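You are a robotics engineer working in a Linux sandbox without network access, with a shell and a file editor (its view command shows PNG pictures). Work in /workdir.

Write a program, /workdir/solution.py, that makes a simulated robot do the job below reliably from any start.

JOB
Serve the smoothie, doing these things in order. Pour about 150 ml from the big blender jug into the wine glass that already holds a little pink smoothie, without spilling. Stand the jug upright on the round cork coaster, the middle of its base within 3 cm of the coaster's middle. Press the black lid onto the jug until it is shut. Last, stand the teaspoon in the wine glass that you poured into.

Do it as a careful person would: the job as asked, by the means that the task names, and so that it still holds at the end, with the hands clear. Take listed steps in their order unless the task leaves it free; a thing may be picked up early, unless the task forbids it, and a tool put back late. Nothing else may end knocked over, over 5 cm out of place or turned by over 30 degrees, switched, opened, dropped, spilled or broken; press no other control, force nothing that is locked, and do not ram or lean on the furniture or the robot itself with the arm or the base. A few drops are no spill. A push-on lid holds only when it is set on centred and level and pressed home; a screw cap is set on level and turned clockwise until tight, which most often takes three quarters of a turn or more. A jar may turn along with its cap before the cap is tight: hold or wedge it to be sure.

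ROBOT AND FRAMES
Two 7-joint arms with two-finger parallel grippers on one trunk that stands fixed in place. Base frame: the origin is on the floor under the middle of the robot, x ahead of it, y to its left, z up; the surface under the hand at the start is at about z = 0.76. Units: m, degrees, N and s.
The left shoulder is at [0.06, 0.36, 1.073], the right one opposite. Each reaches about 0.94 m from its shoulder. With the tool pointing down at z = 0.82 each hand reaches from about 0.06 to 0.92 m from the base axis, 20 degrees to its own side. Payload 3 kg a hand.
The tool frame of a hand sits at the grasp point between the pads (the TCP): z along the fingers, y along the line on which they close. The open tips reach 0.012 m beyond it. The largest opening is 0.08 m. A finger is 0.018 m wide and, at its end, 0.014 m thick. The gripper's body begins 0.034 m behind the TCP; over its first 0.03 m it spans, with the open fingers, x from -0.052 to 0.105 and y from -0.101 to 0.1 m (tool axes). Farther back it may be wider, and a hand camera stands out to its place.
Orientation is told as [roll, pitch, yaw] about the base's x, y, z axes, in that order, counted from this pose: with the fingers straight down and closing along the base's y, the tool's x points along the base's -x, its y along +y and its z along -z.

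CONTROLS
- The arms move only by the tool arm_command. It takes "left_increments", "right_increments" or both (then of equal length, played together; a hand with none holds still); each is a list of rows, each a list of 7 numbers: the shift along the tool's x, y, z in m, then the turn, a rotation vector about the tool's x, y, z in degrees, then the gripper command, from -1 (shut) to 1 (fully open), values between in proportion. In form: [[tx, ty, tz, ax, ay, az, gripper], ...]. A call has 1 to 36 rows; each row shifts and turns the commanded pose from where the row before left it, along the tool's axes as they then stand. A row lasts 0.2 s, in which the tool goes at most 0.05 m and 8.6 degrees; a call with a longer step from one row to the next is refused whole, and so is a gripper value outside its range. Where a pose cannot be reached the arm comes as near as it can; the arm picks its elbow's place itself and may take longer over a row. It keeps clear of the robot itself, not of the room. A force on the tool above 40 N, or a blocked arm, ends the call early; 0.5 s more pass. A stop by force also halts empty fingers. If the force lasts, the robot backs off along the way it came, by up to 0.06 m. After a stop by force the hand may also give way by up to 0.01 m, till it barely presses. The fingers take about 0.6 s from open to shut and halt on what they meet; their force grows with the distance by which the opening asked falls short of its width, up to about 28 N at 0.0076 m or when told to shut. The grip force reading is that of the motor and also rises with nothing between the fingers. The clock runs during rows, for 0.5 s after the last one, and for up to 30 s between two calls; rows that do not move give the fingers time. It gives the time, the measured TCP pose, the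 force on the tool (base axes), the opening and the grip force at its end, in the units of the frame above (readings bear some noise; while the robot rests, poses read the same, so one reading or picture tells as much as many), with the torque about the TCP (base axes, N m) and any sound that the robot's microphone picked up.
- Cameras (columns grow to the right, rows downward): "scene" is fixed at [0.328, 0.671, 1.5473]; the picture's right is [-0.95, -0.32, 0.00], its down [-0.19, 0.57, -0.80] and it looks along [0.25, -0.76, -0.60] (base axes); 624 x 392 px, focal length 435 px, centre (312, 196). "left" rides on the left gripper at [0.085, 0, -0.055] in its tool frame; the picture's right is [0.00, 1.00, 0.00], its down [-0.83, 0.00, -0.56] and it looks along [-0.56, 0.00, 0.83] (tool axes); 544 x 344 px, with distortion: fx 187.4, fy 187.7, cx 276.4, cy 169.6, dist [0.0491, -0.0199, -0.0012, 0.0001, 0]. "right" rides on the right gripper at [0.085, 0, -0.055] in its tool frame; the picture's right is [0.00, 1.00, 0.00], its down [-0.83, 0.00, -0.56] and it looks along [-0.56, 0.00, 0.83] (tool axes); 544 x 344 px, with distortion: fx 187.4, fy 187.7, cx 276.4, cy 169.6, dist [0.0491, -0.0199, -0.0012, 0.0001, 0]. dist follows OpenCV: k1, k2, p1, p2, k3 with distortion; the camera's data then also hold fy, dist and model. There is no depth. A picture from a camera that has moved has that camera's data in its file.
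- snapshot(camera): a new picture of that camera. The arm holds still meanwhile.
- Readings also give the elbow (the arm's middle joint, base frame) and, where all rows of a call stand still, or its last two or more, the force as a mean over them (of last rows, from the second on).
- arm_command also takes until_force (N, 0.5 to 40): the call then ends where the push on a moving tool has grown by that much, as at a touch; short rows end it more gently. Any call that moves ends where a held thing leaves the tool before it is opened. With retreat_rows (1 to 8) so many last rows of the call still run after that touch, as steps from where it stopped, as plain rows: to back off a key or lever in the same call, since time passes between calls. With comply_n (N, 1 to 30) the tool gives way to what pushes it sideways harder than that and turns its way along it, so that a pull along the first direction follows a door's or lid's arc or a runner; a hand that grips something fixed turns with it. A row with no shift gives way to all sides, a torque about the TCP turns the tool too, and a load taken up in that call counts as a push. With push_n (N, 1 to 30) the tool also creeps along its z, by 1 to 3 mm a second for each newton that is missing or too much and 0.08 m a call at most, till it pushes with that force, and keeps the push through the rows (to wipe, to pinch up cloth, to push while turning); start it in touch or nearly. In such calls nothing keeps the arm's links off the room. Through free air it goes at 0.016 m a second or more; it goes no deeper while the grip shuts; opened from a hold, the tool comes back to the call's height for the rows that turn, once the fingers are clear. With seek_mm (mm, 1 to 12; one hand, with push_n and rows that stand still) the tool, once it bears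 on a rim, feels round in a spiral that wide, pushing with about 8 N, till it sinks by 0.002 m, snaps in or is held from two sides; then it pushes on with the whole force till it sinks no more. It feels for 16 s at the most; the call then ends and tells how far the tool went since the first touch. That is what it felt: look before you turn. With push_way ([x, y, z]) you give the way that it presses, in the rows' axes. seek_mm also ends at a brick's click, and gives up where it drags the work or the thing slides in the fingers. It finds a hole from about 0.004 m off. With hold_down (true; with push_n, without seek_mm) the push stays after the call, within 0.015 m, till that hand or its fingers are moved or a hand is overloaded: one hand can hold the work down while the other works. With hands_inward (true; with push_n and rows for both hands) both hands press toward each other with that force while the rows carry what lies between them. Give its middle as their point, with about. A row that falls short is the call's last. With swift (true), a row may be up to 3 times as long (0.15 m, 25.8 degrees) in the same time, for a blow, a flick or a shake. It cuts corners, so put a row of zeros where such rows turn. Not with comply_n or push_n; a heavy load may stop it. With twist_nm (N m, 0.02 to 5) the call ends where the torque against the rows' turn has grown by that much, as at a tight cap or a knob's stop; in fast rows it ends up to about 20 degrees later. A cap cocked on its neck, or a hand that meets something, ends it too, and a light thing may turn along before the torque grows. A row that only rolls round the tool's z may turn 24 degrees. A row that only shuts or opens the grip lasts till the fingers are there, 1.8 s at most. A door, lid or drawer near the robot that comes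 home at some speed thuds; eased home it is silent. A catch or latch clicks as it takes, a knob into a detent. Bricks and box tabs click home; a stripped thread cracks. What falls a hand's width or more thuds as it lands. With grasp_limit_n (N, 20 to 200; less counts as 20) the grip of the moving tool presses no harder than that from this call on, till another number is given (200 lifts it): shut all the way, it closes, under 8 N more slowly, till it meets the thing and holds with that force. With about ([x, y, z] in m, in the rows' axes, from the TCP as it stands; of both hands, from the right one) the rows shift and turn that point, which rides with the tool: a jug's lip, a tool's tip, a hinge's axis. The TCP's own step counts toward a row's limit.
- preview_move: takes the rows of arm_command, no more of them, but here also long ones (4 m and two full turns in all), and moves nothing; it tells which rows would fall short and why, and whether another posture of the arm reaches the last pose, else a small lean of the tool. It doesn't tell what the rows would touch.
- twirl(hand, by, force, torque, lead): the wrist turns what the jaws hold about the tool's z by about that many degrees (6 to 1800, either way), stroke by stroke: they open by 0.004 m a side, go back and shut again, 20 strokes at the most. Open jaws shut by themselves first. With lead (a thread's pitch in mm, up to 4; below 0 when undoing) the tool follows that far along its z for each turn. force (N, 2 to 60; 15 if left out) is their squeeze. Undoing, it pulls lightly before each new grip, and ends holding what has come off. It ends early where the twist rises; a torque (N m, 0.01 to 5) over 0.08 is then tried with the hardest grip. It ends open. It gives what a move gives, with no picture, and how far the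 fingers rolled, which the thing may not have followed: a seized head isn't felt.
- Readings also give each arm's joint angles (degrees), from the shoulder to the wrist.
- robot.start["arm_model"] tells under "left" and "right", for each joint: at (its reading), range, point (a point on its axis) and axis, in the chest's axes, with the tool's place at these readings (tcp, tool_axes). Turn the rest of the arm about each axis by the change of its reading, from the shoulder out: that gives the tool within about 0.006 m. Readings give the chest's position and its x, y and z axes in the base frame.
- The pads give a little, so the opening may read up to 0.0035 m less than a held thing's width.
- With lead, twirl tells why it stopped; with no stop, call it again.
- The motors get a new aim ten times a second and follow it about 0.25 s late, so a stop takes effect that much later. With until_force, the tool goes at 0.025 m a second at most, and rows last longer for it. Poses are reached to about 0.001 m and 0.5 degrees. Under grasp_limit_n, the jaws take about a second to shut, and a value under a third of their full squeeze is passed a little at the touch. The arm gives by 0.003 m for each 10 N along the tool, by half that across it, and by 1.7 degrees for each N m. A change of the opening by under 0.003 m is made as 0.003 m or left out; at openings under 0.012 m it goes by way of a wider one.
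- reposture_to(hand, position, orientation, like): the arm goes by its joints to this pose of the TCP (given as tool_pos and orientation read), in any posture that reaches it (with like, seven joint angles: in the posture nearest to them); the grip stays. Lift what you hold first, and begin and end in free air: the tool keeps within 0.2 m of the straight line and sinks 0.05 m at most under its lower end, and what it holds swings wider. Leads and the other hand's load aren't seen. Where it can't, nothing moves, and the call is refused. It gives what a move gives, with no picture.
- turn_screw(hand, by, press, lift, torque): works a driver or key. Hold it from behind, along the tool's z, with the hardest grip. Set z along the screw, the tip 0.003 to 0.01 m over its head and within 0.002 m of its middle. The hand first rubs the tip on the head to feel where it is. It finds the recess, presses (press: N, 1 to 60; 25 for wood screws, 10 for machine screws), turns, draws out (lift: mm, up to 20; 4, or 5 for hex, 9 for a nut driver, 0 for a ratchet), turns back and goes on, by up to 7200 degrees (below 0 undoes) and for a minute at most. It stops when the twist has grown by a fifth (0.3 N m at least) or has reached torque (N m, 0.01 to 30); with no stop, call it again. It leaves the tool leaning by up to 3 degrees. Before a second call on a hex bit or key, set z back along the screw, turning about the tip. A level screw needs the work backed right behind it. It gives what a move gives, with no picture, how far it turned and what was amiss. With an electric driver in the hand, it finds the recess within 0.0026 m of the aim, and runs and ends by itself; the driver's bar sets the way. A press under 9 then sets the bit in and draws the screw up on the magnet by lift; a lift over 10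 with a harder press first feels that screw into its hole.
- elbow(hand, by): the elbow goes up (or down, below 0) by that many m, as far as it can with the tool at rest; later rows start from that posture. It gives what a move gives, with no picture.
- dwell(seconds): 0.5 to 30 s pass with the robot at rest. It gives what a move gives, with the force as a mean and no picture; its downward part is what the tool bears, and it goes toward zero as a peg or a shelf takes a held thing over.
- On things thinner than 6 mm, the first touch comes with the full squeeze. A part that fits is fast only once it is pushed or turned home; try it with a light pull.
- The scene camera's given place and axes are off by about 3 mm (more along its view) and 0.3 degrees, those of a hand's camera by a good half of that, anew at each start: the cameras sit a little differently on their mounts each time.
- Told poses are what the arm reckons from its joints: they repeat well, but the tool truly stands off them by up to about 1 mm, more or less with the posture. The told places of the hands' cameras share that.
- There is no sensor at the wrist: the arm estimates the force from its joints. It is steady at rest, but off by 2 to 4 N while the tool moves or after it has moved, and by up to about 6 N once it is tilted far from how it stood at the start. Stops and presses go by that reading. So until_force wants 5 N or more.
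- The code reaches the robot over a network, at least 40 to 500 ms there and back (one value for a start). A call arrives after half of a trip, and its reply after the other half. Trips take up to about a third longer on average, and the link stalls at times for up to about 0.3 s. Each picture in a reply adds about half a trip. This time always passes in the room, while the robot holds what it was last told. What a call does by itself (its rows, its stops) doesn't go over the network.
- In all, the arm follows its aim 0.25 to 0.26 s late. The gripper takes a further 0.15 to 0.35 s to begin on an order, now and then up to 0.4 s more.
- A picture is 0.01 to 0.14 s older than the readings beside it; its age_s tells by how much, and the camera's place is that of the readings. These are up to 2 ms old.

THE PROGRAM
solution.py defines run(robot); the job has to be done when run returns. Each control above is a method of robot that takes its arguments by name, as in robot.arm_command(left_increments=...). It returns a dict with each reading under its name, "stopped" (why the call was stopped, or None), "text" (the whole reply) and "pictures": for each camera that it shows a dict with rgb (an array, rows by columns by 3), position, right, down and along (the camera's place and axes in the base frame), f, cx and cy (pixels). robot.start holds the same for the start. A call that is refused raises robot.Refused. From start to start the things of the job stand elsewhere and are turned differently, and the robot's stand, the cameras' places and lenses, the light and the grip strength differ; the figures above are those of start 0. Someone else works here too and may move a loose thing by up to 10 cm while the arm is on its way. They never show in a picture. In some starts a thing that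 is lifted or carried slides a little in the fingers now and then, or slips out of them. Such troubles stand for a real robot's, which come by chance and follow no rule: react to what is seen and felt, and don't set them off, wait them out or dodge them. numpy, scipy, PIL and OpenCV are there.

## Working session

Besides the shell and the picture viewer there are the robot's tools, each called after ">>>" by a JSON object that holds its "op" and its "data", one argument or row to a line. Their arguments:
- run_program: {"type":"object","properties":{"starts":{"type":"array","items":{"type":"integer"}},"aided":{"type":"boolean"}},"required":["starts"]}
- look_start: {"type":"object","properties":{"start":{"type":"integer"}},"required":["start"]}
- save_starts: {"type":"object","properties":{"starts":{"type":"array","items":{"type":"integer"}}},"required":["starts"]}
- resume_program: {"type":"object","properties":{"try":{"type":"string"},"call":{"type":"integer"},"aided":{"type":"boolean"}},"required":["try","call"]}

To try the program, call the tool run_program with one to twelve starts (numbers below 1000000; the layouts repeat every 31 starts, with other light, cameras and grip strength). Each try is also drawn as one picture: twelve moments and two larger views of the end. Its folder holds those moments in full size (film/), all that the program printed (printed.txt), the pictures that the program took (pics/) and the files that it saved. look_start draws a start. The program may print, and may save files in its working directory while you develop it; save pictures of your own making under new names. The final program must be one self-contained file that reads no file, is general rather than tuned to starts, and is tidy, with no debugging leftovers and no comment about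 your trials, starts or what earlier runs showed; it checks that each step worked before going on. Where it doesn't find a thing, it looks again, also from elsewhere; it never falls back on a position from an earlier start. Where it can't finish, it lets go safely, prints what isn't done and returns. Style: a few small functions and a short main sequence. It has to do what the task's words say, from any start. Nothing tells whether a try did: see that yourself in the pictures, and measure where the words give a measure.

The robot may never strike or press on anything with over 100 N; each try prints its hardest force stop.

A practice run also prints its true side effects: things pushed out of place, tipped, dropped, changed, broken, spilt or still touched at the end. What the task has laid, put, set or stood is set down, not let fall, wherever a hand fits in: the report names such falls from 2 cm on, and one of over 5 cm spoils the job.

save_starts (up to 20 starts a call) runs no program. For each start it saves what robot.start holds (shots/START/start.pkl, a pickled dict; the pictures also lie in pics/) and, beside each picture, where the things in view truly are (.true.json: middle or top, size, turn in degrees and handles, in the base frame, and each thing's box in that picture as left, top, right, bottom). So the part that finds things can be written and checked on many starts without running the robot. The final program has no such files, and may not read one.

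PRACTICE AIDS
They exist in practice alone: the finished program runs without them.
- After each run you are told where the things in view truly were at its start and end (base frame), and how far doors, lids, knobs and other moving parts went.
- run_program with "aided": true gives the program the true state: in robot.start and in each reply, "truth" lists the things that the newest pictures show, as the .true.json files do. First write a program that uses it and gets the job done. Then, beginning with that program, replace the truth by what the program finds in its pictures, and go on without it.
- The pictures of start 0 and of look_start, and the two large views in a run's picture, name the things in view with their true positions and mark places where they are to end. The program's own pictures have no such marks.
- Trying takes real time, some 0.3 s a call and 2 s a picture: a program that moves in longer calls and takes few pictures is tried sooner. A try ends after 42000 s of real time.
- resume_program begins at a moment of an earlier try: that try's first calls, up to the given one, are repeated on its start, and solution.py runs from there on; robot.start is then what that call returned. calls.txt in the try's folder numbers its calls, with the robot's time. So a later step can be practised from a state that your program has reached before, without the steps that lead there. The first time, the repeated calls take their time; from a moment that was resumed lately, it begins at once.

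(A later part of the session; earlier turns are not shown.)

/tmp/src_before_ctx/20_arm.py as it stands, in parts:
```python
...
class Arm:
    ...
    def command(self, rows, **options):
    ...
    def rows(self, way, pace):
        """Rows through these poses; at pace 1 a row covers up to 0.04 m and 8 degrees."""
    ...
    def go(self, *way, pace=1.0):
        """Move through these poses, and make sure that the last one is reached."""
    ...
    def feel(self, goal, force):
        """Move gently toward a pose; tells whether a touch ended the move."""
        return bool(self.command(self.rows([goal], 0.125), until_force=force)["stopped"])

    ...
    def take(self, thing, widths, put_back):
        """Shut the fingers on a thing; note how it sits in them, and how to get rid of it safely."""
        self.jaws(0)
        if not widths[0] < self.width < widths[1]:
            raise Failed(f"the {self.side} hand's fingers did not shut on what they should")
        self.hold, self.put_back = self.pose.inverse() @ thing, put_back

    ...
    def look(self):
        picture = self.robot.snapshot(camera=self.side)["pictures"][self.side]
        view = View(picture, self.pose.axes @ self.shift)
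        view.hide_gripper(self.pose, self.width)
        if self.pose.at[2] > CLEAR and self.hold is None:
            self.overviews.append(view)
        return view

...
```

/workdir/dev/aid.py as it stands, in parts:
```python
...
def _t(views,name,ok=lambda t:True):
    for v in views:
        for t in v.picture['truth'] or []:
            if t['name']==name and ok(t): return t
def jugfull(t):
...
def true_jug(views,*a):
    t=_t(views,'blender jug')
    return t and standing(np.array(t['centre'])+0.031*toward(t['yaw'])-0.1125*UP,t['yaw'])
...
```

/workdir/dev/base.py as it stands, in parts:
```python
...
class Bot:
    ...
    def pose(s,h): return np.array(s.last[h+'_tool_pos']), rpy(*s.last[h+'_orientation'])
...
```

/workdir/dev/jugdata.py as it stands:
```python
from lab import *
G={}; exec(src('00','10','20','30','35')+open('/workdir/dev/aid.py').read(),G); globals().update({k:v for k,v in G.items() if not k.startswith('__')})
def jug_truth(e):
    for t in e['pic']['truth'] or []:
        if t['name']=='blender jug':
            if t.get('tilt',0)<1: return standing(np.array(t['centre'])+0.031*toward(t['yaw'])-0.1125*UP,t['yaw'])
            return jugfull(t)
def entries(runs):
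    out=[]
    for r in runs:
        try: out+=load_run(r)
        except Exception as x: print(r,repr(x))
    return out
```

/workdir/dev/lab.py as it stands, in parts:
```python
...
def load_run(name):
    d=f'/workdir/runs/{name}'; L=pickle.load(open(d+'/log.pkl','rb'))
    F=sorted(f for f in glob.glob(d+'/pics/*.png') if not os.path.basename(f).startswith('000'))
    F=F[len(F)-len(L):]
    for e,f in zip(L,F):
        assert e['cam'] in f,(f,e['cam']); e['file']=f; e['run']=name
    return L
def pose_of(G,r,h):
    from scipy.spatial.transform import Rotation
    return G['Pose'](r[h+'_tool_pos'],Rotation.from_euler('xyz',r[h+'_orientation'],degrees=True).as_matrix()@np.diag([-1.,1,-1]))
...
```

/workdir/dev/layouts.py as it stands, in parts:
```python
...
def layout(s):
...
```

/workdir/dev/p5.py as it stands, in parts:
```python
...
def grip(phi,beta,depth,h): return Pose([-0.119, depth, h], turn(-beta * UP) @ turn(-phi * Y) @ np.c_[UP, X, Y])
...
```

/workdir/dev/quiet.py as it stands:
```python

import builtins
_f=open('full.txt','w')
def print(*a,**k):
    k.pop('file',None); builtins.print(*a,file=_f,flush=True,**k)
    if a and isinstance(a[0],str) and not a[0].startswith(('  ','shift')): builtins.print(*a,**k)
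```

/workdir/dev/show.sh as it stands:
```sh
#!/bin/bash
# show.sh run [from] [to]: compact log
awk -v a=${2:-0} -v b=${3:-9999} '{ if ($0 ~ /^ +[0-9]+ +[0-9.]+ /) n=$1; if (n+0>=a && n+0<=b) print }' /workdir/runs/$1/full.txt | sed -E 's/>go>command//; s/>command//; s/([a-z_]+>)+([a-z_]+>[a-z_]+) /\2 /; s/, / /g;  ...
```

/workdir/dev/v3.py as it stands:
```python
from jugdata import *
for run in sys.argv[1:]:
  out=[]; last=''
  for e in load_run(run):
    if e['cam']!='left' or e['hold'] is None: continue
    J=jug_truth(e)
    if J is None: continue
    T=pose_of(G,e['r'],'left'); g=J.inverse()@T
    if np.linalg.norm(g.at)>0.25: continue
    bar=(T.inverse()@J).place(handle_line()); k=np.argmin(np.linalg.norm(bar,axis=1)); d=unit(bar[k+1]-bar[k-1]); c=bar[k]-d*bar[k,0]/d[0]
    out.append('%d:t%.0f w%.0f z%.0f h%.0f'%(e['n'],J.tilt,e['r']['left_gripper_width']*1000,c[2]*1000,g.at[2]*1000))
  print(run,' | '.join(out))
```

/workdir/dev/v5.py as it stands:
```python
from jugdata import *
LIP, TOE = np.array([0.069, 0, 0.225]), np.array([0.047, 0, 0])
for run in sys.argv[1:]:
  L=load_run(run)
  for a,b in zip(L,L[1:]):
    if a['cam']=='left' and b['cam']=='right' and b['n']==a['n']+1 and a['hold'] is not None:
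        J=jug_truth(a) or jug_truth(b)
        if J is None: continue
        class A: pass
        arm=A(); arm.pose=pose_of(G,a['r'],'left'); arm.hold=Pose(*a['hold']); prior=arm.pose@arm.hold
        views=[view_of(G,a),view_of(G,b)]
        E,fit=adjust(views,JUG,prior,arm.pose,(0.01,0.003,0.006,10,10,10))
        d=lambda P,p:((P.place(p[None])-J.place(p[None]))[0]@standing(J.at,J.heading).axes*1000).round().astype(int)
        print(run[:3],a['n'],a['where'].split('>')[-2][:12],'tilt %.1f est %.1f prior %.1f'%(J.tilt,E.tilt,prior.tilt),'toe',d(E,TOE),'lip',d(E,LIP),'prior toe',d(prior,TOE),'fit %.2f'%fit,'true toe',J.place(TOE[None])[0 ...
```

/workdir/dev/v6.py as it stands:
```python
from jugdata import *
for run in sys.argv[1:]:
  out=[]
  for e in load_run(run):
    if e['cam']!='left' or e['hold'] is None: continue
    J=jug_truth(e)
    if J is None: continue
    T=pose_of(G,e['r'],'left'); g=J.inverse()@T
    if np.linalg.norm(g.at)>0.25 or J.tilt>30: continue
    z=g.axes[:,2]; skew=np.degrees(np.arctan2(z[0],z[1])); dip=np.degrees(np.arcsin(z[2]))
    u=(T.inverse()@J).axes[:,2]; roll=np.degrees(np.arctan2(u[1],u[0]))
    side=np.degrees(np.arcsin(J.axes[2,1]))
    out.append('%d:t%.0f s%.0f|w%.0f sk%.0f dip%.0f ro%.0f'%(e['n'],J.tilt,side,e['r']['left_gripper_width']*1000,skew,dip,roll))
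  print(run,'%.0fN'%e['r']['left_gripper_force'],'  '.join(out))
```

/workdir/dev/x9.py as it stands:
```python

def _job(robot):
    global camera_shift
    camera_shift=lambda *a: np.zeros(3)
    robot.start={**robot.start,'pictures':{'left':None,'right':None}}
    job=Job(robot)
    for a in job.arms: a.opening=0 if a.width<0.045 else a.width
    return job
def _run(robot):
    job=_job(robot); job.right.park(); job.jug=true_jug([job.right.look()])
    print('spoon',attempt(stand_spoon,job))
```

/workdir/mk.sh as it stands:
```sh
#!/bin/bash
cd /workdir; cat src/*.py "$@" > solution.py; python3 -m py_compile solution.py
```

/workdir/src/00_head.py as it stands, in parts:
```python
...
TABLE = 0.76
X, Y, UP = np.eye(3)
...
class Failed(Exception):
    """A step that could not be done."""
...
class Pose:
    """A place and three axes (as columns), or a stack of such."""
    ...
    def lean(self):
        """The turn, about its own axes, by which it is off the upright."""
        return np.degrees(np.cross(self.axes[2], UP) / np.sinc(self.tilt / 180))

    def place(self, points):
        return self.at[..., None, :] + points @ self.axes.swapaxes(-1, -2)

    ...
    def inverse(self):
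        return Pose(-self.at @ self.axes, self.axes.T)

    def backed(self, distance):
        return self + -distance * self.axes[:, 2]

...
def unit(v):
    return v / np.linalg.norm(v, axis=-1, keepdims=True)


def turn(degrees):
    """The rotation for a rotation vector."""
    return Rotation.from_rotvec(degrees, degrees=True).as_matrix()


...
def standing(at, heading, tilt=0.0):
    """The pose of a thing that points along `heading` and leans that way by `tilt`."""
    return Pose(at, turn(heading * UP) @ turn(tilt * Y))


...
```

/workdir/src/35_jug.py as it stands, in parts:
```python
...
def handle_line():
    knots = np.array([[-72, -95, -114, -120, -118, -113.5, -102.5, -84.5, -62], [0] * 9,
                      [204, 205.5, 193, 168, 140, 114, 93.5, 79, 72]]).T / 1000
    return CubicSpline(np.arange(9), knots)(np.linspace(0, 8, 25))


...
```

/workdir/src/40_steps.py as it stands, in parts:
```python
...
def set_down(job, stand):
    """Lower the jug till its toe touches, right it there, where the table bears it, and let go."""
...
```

```bash
cd /workdir/dev; export OMP_NUM_THREADS=1; python3 v6.py $(cd ../runs; ls -d 039* 040* 041* 042* 045*) 2>&1 | sed 's/ dip[-0-9]*//g; s/ ro[-0-9]*//g'; echo; python3 v3.py $(cd ../runs; ls -d 039* 040* 041* 042* ) | python3 -c "
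import sys,re
for l in sys.stdin:
    n=l.split()[0]; print(n,' '.join('%s/%s'%(z,h) for t,z,h in re.findall(r':t(\d+) w\d+ z(-?\d+) h(\d+)',l) if int(t)>35))"; ls ../runs | head -60 | tr '\n' ' '
```

```text
039_start33 0N 39:t7 s-3|w39 sk9  43:t1 s0|w39 sk9  53:t1 s1|w39 sk8  57:t0 s0|w39 sk8
039_start42 41N 42:t3 s-3|w32 sk8  45:t1 s1|w32 sk7  54:t1 s1|w32 sk8  57:t2 s1|w32 sk7  171:t4 s-4|w32 sk8  174:t0 s0|w32 sk8  215:t0 s0|w32 sk7  218:t0 s0|w32 sk7  242:t4 s-4|w31 sk8  245:t1 s-0|w31 sk8  288:t1 s1|w31 sk7  291:t1 s1|w31 sk8
040_start42 0N 41:t4 s-4|w32 sk9  44:t1 s1|w32 sk7  54:t0 s0|w32 sk8  57:t1 s-0|w32 sk8  128:t4 s-4|w31 sk8  131:t1 s1|w31 sk7  140:t1 s-0|w31 sk7  144:t0 s0|w31 sk7
040_start50 0N 41:t9 s-4|w37 sk12  45:t2 s-2|w38 sk5  56:t1 s1|w39 sk2  59:t0 s0|w39 sk2  136:t7 s-5|w36 sk12  139:t1 s-1|w36 sk7  146:t1 s1|w37 sk3  151:t0 s0|w37 sk3
040_start52 39N 41:t3 s-3|w31 sk9  44:t1 s-1|w31 sk9  53:t1 s1|w31 sk9  57:t1 s1|w32 sk8  116:t3 s-3|w31 sk8  119:t0 s0|w31 sk8  128:t1 s1|w31 sk8  131:t1 s1|w31 sk8  233:t3 s3|w31 sk7  236:t1 s1|w31 sk8  245:t1 s1|w31 sk8  248:t1 s1|w31 sk8
040_start59 0N 42:t4 s-4|w31 sk8  45:t2 s1|w31 sk7  50:t0 s0|w31 sk8  53:t2 s2|w31 sk7  125:t4 s-4|w31 sk7  128:t1 s-1|w31 sk7  135:t1 s1|w31 sk7  140:t1 s1|w31 sk7
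041_start42 0N 44:t4 s-4|w32 sk9  47:t1 s-1|w32 sk8  52:t1 s1|w32 sk8  55:t1 s0|w32 sk7  124:t4 s-4|w32 sk8  127:t0 s0|w32 sk8  138:t1 s1|w32 sk8  142:t1 s1|w32 sk8
041_start45 0N 38:t5 s-4|w33 sk8  41:t1 s-0|w34 sk7  50:t0 s0|w34 sk6  53:t0 s0|w34 sk6  131:t5 s-5|w33 sk8  134:t1 s1|w33 sk8  142:t2 s-2|w33 sk8  146:t0 s0|w33 sk7
041_start52 0N 43:t4 s-4|w32 sk8  46:t0 s0|w32 sk8  55:t1 s1|w32 sk9  59:t1 s1|w32 sk8  136:t4 s-4|w31 sk8  139:t1 s1|w31 sk7  148:t0 s0|w31 sk7  152:t0 s0|w31 sk8
041_start60 0N 43:t10 s-3|w38 sk12  47:t7 s-1|w45 sk8  53:t1 s-1|w45 sk1  57:t0 s0|w45 sk-1  135:t8 s-3|w37 sk10  138:t3 s-3|w38 sk5  146:t2 s-0|w40 sk3  150:t0 s0|w40 sk3
042_start52 0N 44:t4 s-4|w31 sk8  48:t1 s1|w31 sk8  57:t1 s-1|w31 sk8  60:t2 s2|w31 sk8  135:t4 s-4|w32 sk9  138:t1 s1|w32 sk8  146:t1 s1|w32 sk8  150:t1 s1|w32 sk8
042_start65 0N 47:t9 s-5|w37 sk13  50:t3 s-2|w38 sk7  56:t3 s-2|w40 sk7  59:t1 s1|w40 sk2
042_start70 15N 34:t10 s-4|w38 sk12  39:t5 s-4|w41 sk10  53:t1 s-1|w41 sk4  56:t1 s1|w41 sk2  84:t10 s-5|w39 sk13  89:t5 s-4|w41 sk10  103:t2 s-1|w41 sk4  106:t1 s1|w41 sk2  131:t10 s-4|w38 sk11  135:t2 s-2|w40 sk5  144:t5 s-3|w43 sk9  148:t4 s-4|w43 sk4
042_start72 0N 40:t4 s-4|w32 sk9  43:t1 s-1|w33 sk6  54:t0 s0|w33 sk6  57:t0 s0|w33 sk5  134:t5 s-5|w32 sk9  137:t0 s0|w32 sk8  145:t1 s1|w32 sk8  149:t0 s0|w32 sk8
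042_start77 0N 41:t6 s-3|w35 sk9  45:t1 s1|w36 sk5  56:t4 s-1|w36 sk5  59:t1 s1|w36 sk5  131:t5 s-4|w34 sk8  134:t1 s1|w34 sk8  141:t0 s0|w35 sk7  145:t1 s1|w35 sk7
042_start92 0N 43:t3 s-3|w31 sk8  46:t0 s0|w31 sk8  60:t1 s1|w31 sk7  63:t3 s-1|w33 sk5  88:t4 s-4|w31 sk9  93:t11 s-6|w38 sk16
045_start65 0N 44:t10 s-4|w38 sk11  49:t11 s-5|w38 sk13  52:t12 s-6|w39 sk14
045_start92 0N 44:t4 s-1|w36 sk9  49:t4 s-1|w36 sk8  53:t4 s-1|w36 sk9  157:t9 s-3|w38 sk10  164:t7 s-4|w35 sk12  169:t7 s-4|w35 sk12

039_start33 -1/152 -0/153 -0/154 -1/152 0/155 0/156 0/155 0/156 2/160 6/161
039_start42 -2/146 -2/146 -1/146 -1/147 -1/146 -2/147 -2/147 -1/147
040_start42 4/145 4/145 4/145 4/146 4/146 4/146 4/146 4/146
040_start50 2/147 2/146 2/146 2/147 2/146 2/147 2/147 3/148 2/148 1/148
040_start52 1/145 0/146 3/145 2/147 3/147 3/146 3/145 2/146 2/146 3/146 2/146 1/146 3/146 1/147 1/147 1/147 1/147 0/146 1/147 1/147 1/147 1/147 1/146 1/147
040_start59 3/144 3/145 3/144 3/144 3/144 3/145 3/146 3/145 2/144
041_start42 -0/146 -0/147 -0/147 -0/146 0/146 -0/147 0/147 0/147
041_start45 -3/145 -3/146 -3/146 -2/146 -3/146 -3/146 -3/146 -4/146 -4/146 -3/147
041_start52 3/146 2/146 2/146 1/146 2/146 2/145 2/146 2/146 2/145
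041_start60 -0/148 -1/148 -1/148 -2/148 -0/149 -0/148 -2/150 -2/150 -1/150 -1/150
042_start52 2/146 2/145 2/146 2/146 3/145 2/146 2/145 3/146 2/146
042_start65 -6/147 -6/147 -6/147
042_start70 7/173 6/175 7/179 7/181 5/182 5/182 8/187 8/187 8/188 8/188 6/189 7/189 6/190 6/191 5/192 3/193 4/193
042_start72 2/145 3/145 2/144 2/145 2/145 2/146 1/145 1/145 3/148 3/148
042_start77 -0/146 -0/146 -0/146 -0/146 0/146 -0/147 -0/146 -1/147 -1/147
042_start92 
003_start0 004_start25 005_start25 006_start25 007_start25 008_start25 009_start25 010_start25 011_start25 012_start25 013_start25 014_start25 015_start25 016_start25 017_start25 018_start0 019_start0 020_start0 021_start0 022_start1 022_start10 022_start11 022_start12 022_start2 022_start3 022_start4 022_start5 022_start6 022_start7 022_start8 022_start9 023_start3 023_start8 024_start8 025_start8 026_start21 026_start8 027_start21 027_start8 028_start8 029_start8 030_start0 030_start10 030_start13 030_start15 030_start2 030_start27 030_start4 030_start6 031_start21 031_start6 032_start21 033_start21 034_start21 035_start21 036_start21 037_start11 037_start2 038_start2 039_start33 
```

```bash
cd /workdir/dev; export OMP_NUM_THREADS=1; cat > v7.py <<'EOF'
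from jugdata import *
for run in sys.argv[1:]:
  out=[]
  for e in load_run(run):
    if e['cam']!='left' or e['hold'] is None: continue
    J=jug_truth(e)
    if J is None: continue
    T=pose_of(G,e['r'],'left'); g=J.inverse()@T
    if np.linalg.norm(g.at)>0.25 or J.tilt>30: continue
    bar=(T.inverse()@J).place(handle_line()); k=np.argmin(np.linalg.norm(bar,axis=1)); d=unit(bar[k+1]-bar[k-1]); c=bar[k]-d*bar[k,0]/d[0]
    z=g.axes[:,2]; skew=np.degrees(np.arctan2(z[0],z[1])); dip=np.degrees(np.arcsin(z[2])); roll=np.degrees(np.arcsin(g.axes[2,1]))
    P=g.place(np.array([[x,0.1,-0.034] for x in(-0.02,0,0.02)]+[[-0.02,0.08,-0.034],[-0.02,0.06,-0.034]])); gap=np.hypot(P[:,0],P[:,1])-0.0516-0.091*P[:,2]
    print(run,e['n'],'%.0fN'%e['r']['left_gripper_force'],'W%.0f'%-e['r']['left_contact_force'][2],'lean',J.lean[:2].round().astype(int),'w%.0f sk%.0f dip%.0f ro%.0f z%.0f h%.0f'%(e['r']['left_gripper_width']*1000,skew,dip,roll,c[2]*1000,g.at[2]*1000),'gap',(gap*1000).round().astype(int),'top %.0f'%(P[0,2]*1000))
EOF
python3 v7.py 041_start42 040_start50 041_start60 042_start65 042_start70 042_start92 045_start65 045_start92 039_start33
```

```text
041_start42 44 41N W18 lean [-4  1] w32 sk9 dip3 ro39 z3 h143 gap [-5  1  8  4 14] top 188
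041_start42 47 41N W18 lean [-1  1] w32 sk8 dip4 ro39 z3 h143 gap [-6  0  7  2 13] top 188
041_start42 52 41N W18 lean [1 0] w32 sk8 dip3 ro39 z2 h143 gap [-8 -2  5  1 12] top 188
041_start42 55 42N W18 lean [0 1] w32 sk7 dip5 ro39 z3 h143 gap [-7 -1  6  2 13] top 187
041_start42 124 41N W16 lean [-4  1] w32 sk8 dip4 ro38 z2 h143 gap [-7 -1  6  2 13] top 187
041_start42 127 41N W16 lean [0 0] w32 sk8 dip4 ro38 z2 h144 gap [-7 -1  6  2 13] top 188
041_start42 138 42N W16 lean [1 0] w32 sk8 dip5 ro39 z1 h143 gap [-7 -1  6  1 12] top 188
041_start42 142 41N W15 lean [1 0] w32 sk8 dip4 ro39 z1 h144 gap [-7 -1  6  1 12] top 188
040_start50 41 26N W15 lean [-4  8] w37 sk12 dip5 ro46 z2 h148 gap [ 3 10 19 10 19] top 203
040_start50 45 26N W15 lean [-2  1] w38 sk5 dip9 ro47 z2 h149 gap [-4  6 16  4 14] top 203
040_start50 56 26N W16 lean [1 0] w39 sk2 dip9 ro47 z1 h148 gap [-9  1 13  0 10] top 204
040_start50 59 26N W14 lean [0 0] w39 sk2 dip10 ro47 z1 h149 gap [-8  2 14  0 10] top 203
040_start50 136 26N W14 lean [-5  5] w36 sk12 dip5 ro44 z3 h146 gap [ 2  9 17 10 19] top 198
040_start50 139 26N W14 lean [-1  1] w36 sk7 dip7 ro44 z2 h147 gap [-5  3 13  4 14] top 199
040_start50 146 26N W13 lean [1 0] w37 sk3 dip7 ro45 z2 h147 gap [-11  -2   8  -2   9] top 200
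040_start50 151 26N W13 lean [0 0] w37 sk3 dip9 ro45 z3 h147 gap [-8  1 11  0 10] top 199
041_start60 43 21N W15 lean [-3  9] w38 sk12 dip5 ro47 z3 h148 gap [ 5 12 21 12 21] top 205
041_start60 47 21N W17 lean [-1  7] w45 sk8 dip8 ro53 z3 h148 gap [ 4 14 25 11 19] top 211
041_start60 53 21N W16 lean [-1  0] w45 sk1 dip10 ro52 z2 h148 gap [-5  7 20  3 12] top 209
041_start60 57 21N W13 lean [0 0] w45 sk-1 dip11 ro52 z3 h148 gap [-6  6 19  2 11] top 209
041_start60 135 21N W14 lean [-3  7] w37 sk10 dip4 ro46 z-1 h146 gap [-4  4 13  4 15] top 202
041_start60 138 21N W15 lean [-3  2] w38 sk5 dip8 ro47 z-1 h148 gap [-7  3 13  2 12] top 202
041_start60 146 21N W13 lean [0 2] w40 sk3 dip7 ro49 z-0 h148 gap [-9  2 14  0 10] top 207
041_start60 150 21N W13 lean [0 0] w40 sk3 dip9 ro49 z-0 h148 gap [-8  3 14  0 10] top 206
042_start65 47 28N W15 lean [-5  8] w37 sk13 dip6 ro46 z3 h147 gap [ 6 13 22 13 22] top 201
042_start65 50 27N W14 lean [-2  2] w38 sk7 dip9 ro47 z3 h147 gap [ 1 10 20  8 17] top 202
042_start65 56 27N W16 lean [-2  2] w40 sk7 dip13 ro47 z1 h149 gap [ 2 12 23  8 16] top 202
042_start65 59 26N W15 lean [1 0] w40 sk2 dip13 ro48 z0 h149 gap [-6  5 17  2 11] top 204
042_start70 34 22N W17 lean [-5  9] w38 sk12 dip6 ro46 z0 h148 gap [ 3 10 19 10 19] top 203
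042_start70 39 22N W14 lean [-4  3] w41 sk10 dip10 ro49 z0 h149 gap [ 6 15 25 12 20] top 206
042_start70 53 22N W14 lean [-1  0] w41 sk4 dip12 ro49 z-0 h149 gap [-4  7 19  4 13] top 205
042_start70 56 22N W16 lean [ 1 -1] w41 sk2 dip12 ro49 z-0 h149 gap [-6  5 17  2 11] top 205
042_start70 84 22N W17 lean [-5  9] w39 sk13 dip6 ro46 z3 h150 gap [ 7 14 23 14 23] top 204
042_start70 89 22N W15 lean [-4  3] w41 sk10 dip10 ro49 z1 h149 gap [ 5 14 25 12 20] top 206
042_start70 103 22N W16 lean [-1  1] w41 sk4 dip13 ro48 z0 h149 gap [-3  8 20  4 13] top 204
042_start70 106 22N W16 lean [1 0] w41 sk2 dip12 ro49 z0 h148 gap [-6  5 18  2 12] top 204
042_start70 131 22N W16 lean [-4  9] w38 sk11 dip5 ro47 z1 h149 gap [ 1  9 18  9 18] top 205
042_start70 135 22N W15 lean [-2  1] w40 sk5 dip8 ro48 z1 h149 gap [-4  6 17  4 14] top 206
042_start70 144 22N W15 lean [-3  4] w43 sk9 dip12 ro51 z-4 h149 gap [ 3 13 25  9 17] top 207
042_start70 148 22N W15 lean [-4 -1] w43 sk4 dip14 ro50 z-3 h149 gap [-3  9 21  4 13] top 205
042_start92 43 40N W15 lean [-3  0] w31 sk8 dip3 ro38 z2 h146 gap [-7 -1  6  2 13] top 189
042_start92 46 40N W18 lean [0 0] w31 sk8 dip3 ro38 z2 h145 gap [-7 -2  5  1 13] top 189
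042_start92 60 41N W16 lean [1 1] w31 sk7 dip2 ro38 z2 h145 gap [-9 -3  4  0 12] top 190
042_start92 63 41N W16 lean [-1  3] w33 sk5 dip6 ro40 z4 h150 gap [-8 -1  8  1 12] top 196
042_start92 88 41N W16 lean [-4  1] w31 sk9 dip4 ro39 z1 h145 gap [-6  0  7  3 14] top 189
042_start92 93 41N W16 lean [-6  9] w38 sk16 dip13 ro45 z1 h150 gap [16 24 33 21 27] top 200
045_start65 44 27N W16 lean [-4  9] w38 sk11 dip5 ro47 z4 h145 gap [ 4 12 21 11 20] top 202
045_start65 49 27N W14 lean [-5 10] w38 sk13 dip6 ro47 z5 h146 gap [ 9 16 24 15 23] top 202
045_start65 52 27N W14 lean [-6 10] w39 sk14 dip7 ro47 z5 h145 gap [11 18 27 17 25] top 201
045_start92 44 41N W16 lean [-1  4] w36 sk9 dip2 ro42 z3 h154 gap [-6  1  9  4 15] top 204
045_start92 49 41N W18 lean [-1  4] w36 sk8 dip1 ro42 z3 h154 gap [-8 -1  7  2 13] top 206
045_start92 53 41N W17 lean [-1  4] w36 sk9 dip1 ro42 z2 h155 gap [-7  0  7  3 14] top 206
045_start92 157 42N W15 lean [-3  9] w38 sk10 dip5 ro46 z3 h149 gap [ 0  8 17  8 18] top 204
045_start92 164 41N W15 lean [-4  6] w35 sk12 dip5 ro43 z3 h151 gap [ 4 10 18 11 21] top 201
045_start92 169 41N W15 lean [-4  6] w35 sk12 dip5 ro43 z3 h151 gap [ 4 11 18 12 21] top 201
039_start33 39 32N W18 lean [-3  6] w39 sk9 dip4 ro43 z1 h156 gap [-6  1  9  2 13] top 207
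039_start33 43 31N W18 lean [ 0 -1] w39 sk9 dip3 ro43 z0 h156 gap [-7  1  9  2 13] top 208
039_start33 53 31N W17 lean [1 0] w39 sk8 dip4 ro43 z0 h157 gap [-8 -1  8  1 12] top 209
039_start33 57 31N W16 lean [0 0] w39 sk8 dip4 ro43 z1 h158 gap [-7  0  8  1 12] top 208
```

```bash
cd /workdir/dev; export OMP_NUM_THREADS=1; cat > /tmp/g.py <<'EOF'
import sys; sys.path.insert(0,'/workdir/dev')
from jugdata import *
def sg(roll,skew,dip,short,h=0.145): return Pose([-0.119,-short,h], turn(-skew*UP)@turn(dip*X)@turn(-roll*Y)@np.c_[UP,X,Y])
for c in [(40,16,0),(5,19,0),(43,7,10),(43,9,8),(45,5,12),(48,2,14),(43,11,5),(40,10,8),(46,7,8),(50,6,6),(50,8,0),(55,5,0),(55,2,8)]:
    g=sg(*c,0.003); P=g.place(np.array([[-0.02,0.1,-0.034],[-0.02,0.08,-0.034],[-0.02,0.06,-0.034]])); gap=np.hypot(P[:,0],P[:,1])-0.0516-0.091*P[:,2]
    print(c,(gap*1000).round(),(P[:,2]*1000).round(),'ro %.0f'%np.degrees(np.arcsin(g.axes[2,1])))
EOF
python3 /tmp/g.py; cd ..; W=220 dev/show.sh 045_start65 36 56
```

```text
(40, 16, 0) [ 4. 12. 22.] [194. 181. 168.] ro 40
(5, 19, 0) [12. 18. 27.] [134. 132. 130.] ro 5
(43, 7, 10) [-1.  6. 15.] [192. 178. 165.] ro 42
(43, 9, 8) [ 0.  8. 17.] [193. 180. 166.] ro 42
(45, 5, 12) [-2.  5. 14.] [193. 179. 166.] ro 44
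(48, 2, 14) [-3.  4. 13.] [196. 181. 167.] ro 46
(43, 11, 5) [ 1.  9. 18.] [195. 182. 168.] ro 43
(40, 10, 8) [ 1.  8. 17.] [189. 176. 163.] ro 40
(46, 7, 8) [-1.  6. 16.] [198. 183. 169.] ro 45
(50, 6, 6) [-2.  6. 16.] [205. 190. 174.] ro 50
(50, 8, 0) [-5.  5. 15.] [209. 193. 178.] ro 50
(55, 5, 0) [-6.  4. 14.] [215. 199. 183.] ro 55
(55, 2, 8) [-3.  5. 14.] [210. 194. 178.] ro 54
   38 105.4 pick_up_upright>grasp_jug l 1 p [0.4874 0.0847 0.9048] q [54 27 3 132 -92 91 19] F [0.4 1.6 2.1] w 0.06 0.0  
   39 108.3 grasp_jug>feel l 10 p [0.529 0.1104 0.9049] q [51 28 0 131 -96 87 19] F [-0.6 -0.2 3.2] w 0.06 0.0  
   40 110.3 take>jaws l 1 p [0.5278 0.1118 0.9025] q [51 28 0 131 -96 87 18] F [-3.1 3.9 2.6] w 0.0314 27.0  
   41 112.7 pick_up_tipped>pick_up_upright l 6 p [0.5289 0.1116 0.9338] q [50 23 0 133 -96 87 16] F [0.2 1.6 -13.8] w 0.0367 27.0  
   42 113.9 pick_up_tipped>pick_up_upright l 2 p [0.5274 0.1113 0.9329] q [51 23 0 133 -97 87 15] F [0.8 1.4 -13.7] w 0.037 27.0  
   43 117.0 pick_up_upright>carry l 11 p [0.5292 0.1122 1.1368] q [49 -4 0 136 -95 84 -9] F [0.4 3.0 -15.9] w 0.0376 27.1  
      follow [0.3  0.16 0.23 0.3  0.13]
      held tilt 10.8 tcp [-120.   -8.  143.]
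PLACE [0.52 0.06 0.76] -1.0 0.021 0.01
   46 121.3 park>come r 2 p [0.4002 -0.48 1.2204] q [-26 -34 0 130 11 88 -104] F [-0.6 -1.0 2.7] w 0.0663 0.0  
   47 123.3 carry_over>carry l 5 p [0.4753 0.1438 1.1646] q [49 -23 1 152 -102 76 -11] F [0.6 1.0 -14.3] w 0.038 26.9  
   48 125.2 carry_over>carry l 1 p [0.4756 0.1442 1.165] q [49 -23 0 151 -101 75 -12] F [0.6 1.6 -14.0] w 0.0384 27.1  
      follow [0.29 0.19 0.25 0.29 0.09]
      held tilt 11.2 tcp [-120.   -8.  145.]
   51 130.3 lower_over>carry l 7 p [0.4758 0.1428 1.0316] q [48 -6 2 154 -106 79 9] F [-1.1 0.8 -13.5] w 0.0388 26.7  
      follow [0.43 0.27 0.31 0.4  0.26]
      held tilt 12.4 tcp [-120.   -8.  143.]
   54 134.9 lower_over>carry l 5 p [0.4796 0.1401 0.9486] q [47 10 3 151 -109 83 20] F [0.3 0.8 -12.6] w 0.039 27.0  
   55 137.0 set_down>feel l 12 p [0.48 0.1405 0.932] q [51 13 -1 150 -109 84 24] F [-0.7 1.2 -11.3] w 0.0384 27.0 STOP 6 (left hand): the force on the tool changed by as much 
DOWN lean [-6. 10.  0.] gap 0.0010
   56 138.5 set_down>carry l 3 p [0.4485 0.1579 0.9056] q [54 22 1 152 -106 96 41] F [-0.8 4.1 0.4] w 0.0386 27.2  
```

```bash
cd /workdir; cat > dev/x22.py <<'EOF'

def _tell(job,tag):
    l=job.left; v=job.right.look(); t=_t([v],'blender jug'); J=jugfull(t) if t.get('tilt',0)>=1 else true_jug([v]); g=J.inverse()@l.pose
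    r=l.robot.last
    bar=(l.pose.inverse()@J).place(handle_line()); k=np.clip(np.argmin(np.linalg.norm(bar,axis=1)),1,23); d=unit(bar[k+1]-bar[k-1]); c=bar[k]-d*bar[k,0]/d[0]
    z=g.axes[:,2]; job.skew=np.degrees(np.arctan2(z[0],z[1]))
    P=g.place(np.array([[-0.02,0.08,-0.034]]))[0]; gap=np.hypot(P[0],P[1])-0.0516-0.091*P[2]
    print('T',tag,'lean %.0f %.0f'%tuple(J.lean[:2]),'w%.0f sk%.0f dip%.0f ro%.0f z%.0f h%.0f gap%.0f'%(l.width*1000,job.skew,np.degrees(np.arcsin(z[2])),np.degrees(np.arcsin(g.axes[2,1])),c[2]*1000,g.at[2]*1000,gap*1000))
    l.hold=l.pose.inverse()@J
    return J
def sg(roll,skew,dip,short=0.003,h=0.145): return Pose([-0.119,-short,h], turn(-skew*UP)@turn(dip*X)@turn(-roll*Y)@np.c_[UP,X,Y])
def _cycle(job,stand,cand,pre,legs=8):
    l=job.left; J=true_jug([job.right.look()]); grip=J@sg(*cand)
    print('== cand',cand,pre)
    l.go(grip.backed(0.05)); print('T touch',l.feel(grip,10)); l.take(J,(0.015,0.06),None); job.aloft=True; _tell(job,'grip')
    l.command(l.rows([Pose(l.pose.at+0.03*UP,turn(pre*J.axes[:,0])@l.pose.axes)],0.15)); _tell(job,'lift')
    for k in range(legs):
        l.command(l.rows([l.pose+(0.14 if k%2==0 else -0.14)*UP],0.5)); _tell(job,'leg %d'%k)
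        if l.width<0.001: raise Failed('lost')
        if job.skew>17: break
    set_down(job,stand)
def _begin(robot,stand):
    job=_job(robot); l=job.left; l.opening=0
    job.see_held_jug=lambda: _tell(job,'see')
    _tell(job,'start'); job.aloft=True
    set_down(job,stand); return job
def _run(robot):
    stand=standing([0.517,0.059,TABLE],-50); job=_begin(robot,stand)
    for cand,pre in (((45,6,11),3),((52,4,6),4),((40,16,0),9)): _cycle(job,stand,cand,pre)
EOF
./mk.sh dev/log.py dev/quiet.py dev/aid.py dev/x9.py dev/x22.py
```

```text
(no output)
```

>>> {"op": "resume_program", "data": {
  "try": "045_start65",
  "call": 148,
  "aided": true
}}

```text
start 65: the program ran to its end; ended at 406 s after 31 calls; force stops 0; side effects: jug tipped; jug is still touched; picture: runs/049_start65/film.png
truly, at the start (base frame, m): blender jug middle [0.616, 0.0, 0.873], turned 90.0 degrees; wine glass middle [0.851, 0.148, 0.86], turned 106.0 degrees; coaster middle [0.458, -0.027, 0.763], turned -82.0 degrees; teaspoon middle [0.453, -0.242, 0.767], turned 81.0 degrees; wine glass middle [0.725, -0.245, 0.86], turned -90.0 degrees; tall glass middle [0.72, -0.345, 0.835], turned -90.0 degrees
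truly, at the end (base frame, m): blender jug middle [0.532, 0.188, 0.872], turned 63.0 degrees; wine glass middle [0.851, 0.148, 0.86], turned 106.0 degrees; coaster middle [0.457, -0.028, 0.763], turned -81.0 degrees; teaspoon middle [0.453, -0.242, 0.767], turned 81.0 degrees; blender lid middle [0.528, 0.292, 0.782], turned -90.0 degrees; sponge middle [0.705, 0.375, 0.776]; paper straw middle [0.823, 0.386, 0.868], turned -84.0 degrees; paper straw middle [0.795, 0.435, 0.868], turned 145.0 degrees; paper straw middle [0.802, 0.441, 0.868], turned 134.0 degrees; shot glass of chia seeds middle [0.778, -0.108, 0.798], turned -90.0 degrees; paper straw middle [0.842, 0.396, 0.868], turned -37.0 degrees; glass of straws middle [0.819, 0.416, 0.835], turned -90.0 degrees; paper straw middle [0.847, 0.403, 0.868], turned -26.0 degrees; paper straw middle [0.85, 0.412, 0.868], turned -14.0 degrees; shot glass of sesame seeds middle [0.841, -0.063, 0.798], turned -90.0 degrees
T start lean -4 7 w35 sk12 dip6 ro44 z3 h144 gap11
T see lean -4 7 w35 sk12 dip6 ro44 z3 h144 gap11
DOWN lean [-5.  6.  0.] gap -0.0001
== cand (45, 6, 11) 3
T touch False
T grip lean 0 0 w35 sk6 dip11 ro42 z3 h145 gap5
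T lift lean -1 1 w36 sk1 dip15 ro43 z3 h146 gap1
T leg 0 lean 0 1 w36 sk0 dip14 ro44 z4 h146 gap0
T leg 1 lean 0 1 w36 sk0 dip14 ro44 z4 h146 gap-1
T leg 2 lean 0 1 w37 sk-0 dip14 ro44 z4 h147 gap-1
T leg 3 lean -2 4 w39 sk1 dip16 ro46 z-1 h150 gap0
T leg 4 lean -1 4 w39 sk1 dip15 ro46 z-2 h150 gap0
T leg 5 lean -13 7 w25 sk18 dip28 ro38 z-12 h157 gap19
T see lean -13 7 w25 sk19 dip28 ro38 z-12 h156 gap21
FAILED Failed('the left hand was stopped in row 1 (left hand): the held thing left the tool; the commanded pose is now the measured one')
Traceback (most recent call last):
  File "solution.py", line 1227, in run
    try: _run(Spy(robot))
         ~~~~^^^^^^^^^^^^
  File "solution.py", line 1316, in _run
    for cand,pre in (((45,6,11),3),((52,4,6),4),((40,16,0),9)): _cycle(job,stand,cand,pre)
                                                                ~~~~~~^^^^^^^^^^^^^^^^^^^^
  File "solution.py", line 1308, in _cycle
    set_down(job,stand)
    ~~~~~~~~^^^^^^^^^^^
  File "solution.py", line 845, in set_down
    lower_over(job, stand, 0.015)
    ~~~~~~~~~~^^^^^^^^^^^^^^^^^^^
  File "solution.py", line 837, in lower_over
    job.left.carry(hanging(job, stand + height * UP), pace=0.5)
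    ~~~~~~~~~~~~~~^^^^^^^^^^^^^^^^^^^^^^^^^^^^^^^^^^^^^^^^^^^^^
  File "solution.py", line 347, in carry
    self.go(*[thing @ self.hold.inverse() for thing in way], pace=pace)
    ~~~~~~~^^^^^^^^^^^^^^^^^^^^^^^^^^^^^^^^^^^^^^^^^^^^^^^^^^^^^^^^^^^^
  File "solution.py", line 265, in go
    raise Failed(f"the {self.side} hand was {stopped}")
<run_path>.Failed: the left hand was stopped in row 1 (left hand): the held thing left the tool; the commanded pose is now the measured one
```

```bash
cd /workdir/dev; export OMP_NUM_THREADS=1; ls; cat layouts.py; python3 - <<'EOF'
from lab import *
import matplotlib
EOF
python3 v5.py 2>/dev/null; python3 - <<'EOF'
from lab import *
L=layout(0); print(type(L)); print(L if not isinstance(L,dict) else {k:v for k,v in list(L.items())[:30]})
EOF
```

```text
aid.py
aid_all.py
aid_jug.py
base.py
cam.py
e1.py
e10.py
e11.py
e12.py
e13.py
e2.py
e3.py
e4.py
e5.py
e6.py
e7.py
e8.py
e9.py
ed.py
ex.py
g0.py
g1.py
g10.py
g2.py
g3.py
g4.py
g5.py
g6.py
g7.py
g8.py
g9.py
g9_0.pkl
g9_1.pkl
gc.pkl
gdata.pkl
gdata.py
gk.pkl
gr.npy
j1.py
j2.py
j3.py
j4.py
j5.py
j6.py
j7.py
jugdata.py
kin.py
l1.py
lab.py
layouts.py
log.py
mont.py
p1.py
p10.py
p11.py
p12.py
p2.py
p3.py
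p4.py
p5.py
p6.py
p7.py
p8.py
p9.py
peek.py
plan0.py
plan1.py
plot.py
pour1.py
quiet.py
s1.py
s2.py
s3.py
s4.py
show.sh
src_old
t_all.py
t_cal.py
t_cal2.py
t_col.py
t_follow.py
t_jug.py
t_level.py
t_plan.py
t_round.py
t_wood.py
tab.py
tab2.py
v1.py
v2.py
v3.py
v4.py
v5.py
v6.py
v7.py
v8.py
v9.py
x1.py
x10.py
x11.py
x12.py
x13.py
x14.py
x2.py
x20.py
x21.py
x22.py
x3.py
x4.py
x5.py
x6.py
x7.py
x8.py
x9.py
import json,os,numpy as np
def layout(s):
    th={}
    for c in('scene','left','right'):
        for t in json.load(open(f'/workdir/shots/{s}/pics/000_{c}.true.json'))['things']:
            n=t['name']
            if n=='wine glass' and t['yaw']==-90 and t['centre'][1]<-0.15: n='empty'
            th[n]=t
    return th
<class 'dict'>
{'blender jug': {'name': 'blender jug', 'centre': [0.57, -0.131, 0.873], 'size': [0.205, 0.143, 0.225], 'yaw': 90.0, 'tilt': 0, 'foot_top_z': [0.76, 0.985], 'handles': [[0.57, -0.219, 0.915]], 'box': [262, 77, 387, 165]}, 'wine glass': {'name': 'wine glass', 'centre': [0.845, 0.037, 0.86], 'size': [0.077, 0.077, 0.2], 'yaw': 122.0, 'tilt': 0, 'foot_top_z': [0.76, 0.959], 'box': [335, 170, 380, 227]}, 'coaster': {'name': 'coaster', 'centre': [0.566, 0.064, 0.763], 'size': [0.1, 0.1, 0.006], 'yaw': -50.0, 'tilt': 0, 'foot_top_z': [0.76, 0.766], 'box': [357, 75, 398, 115]}, 'teaspoon': {'name': 'teaspoon', 'centre': [0.408, -0.171, 0.767], 'size': [0.14, 0.029, 0.014], 'yaw': 164.0, 'tilt': 0, 'foot_top_z': [0.76, 0.774], 'handles': [[0.427, -0.176, 0.767]], 'box': [281, -25, 306, 57]}, 'empty': {'name': 'wine glass', 'centre': [0.675, -0.295, 0.86], 'size': [0.077, 0.077, 0.2], 'yaw': -90.0, 'tilt': 0, 'foot_top_z': [0.76, 0.959], 'box': [219, 123, 259, 183]}}Traceback (most recent call last):
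  File "<stdin>", line 2, in <module>
ModuleNotFoundError: No module named 'matplotlib'
```

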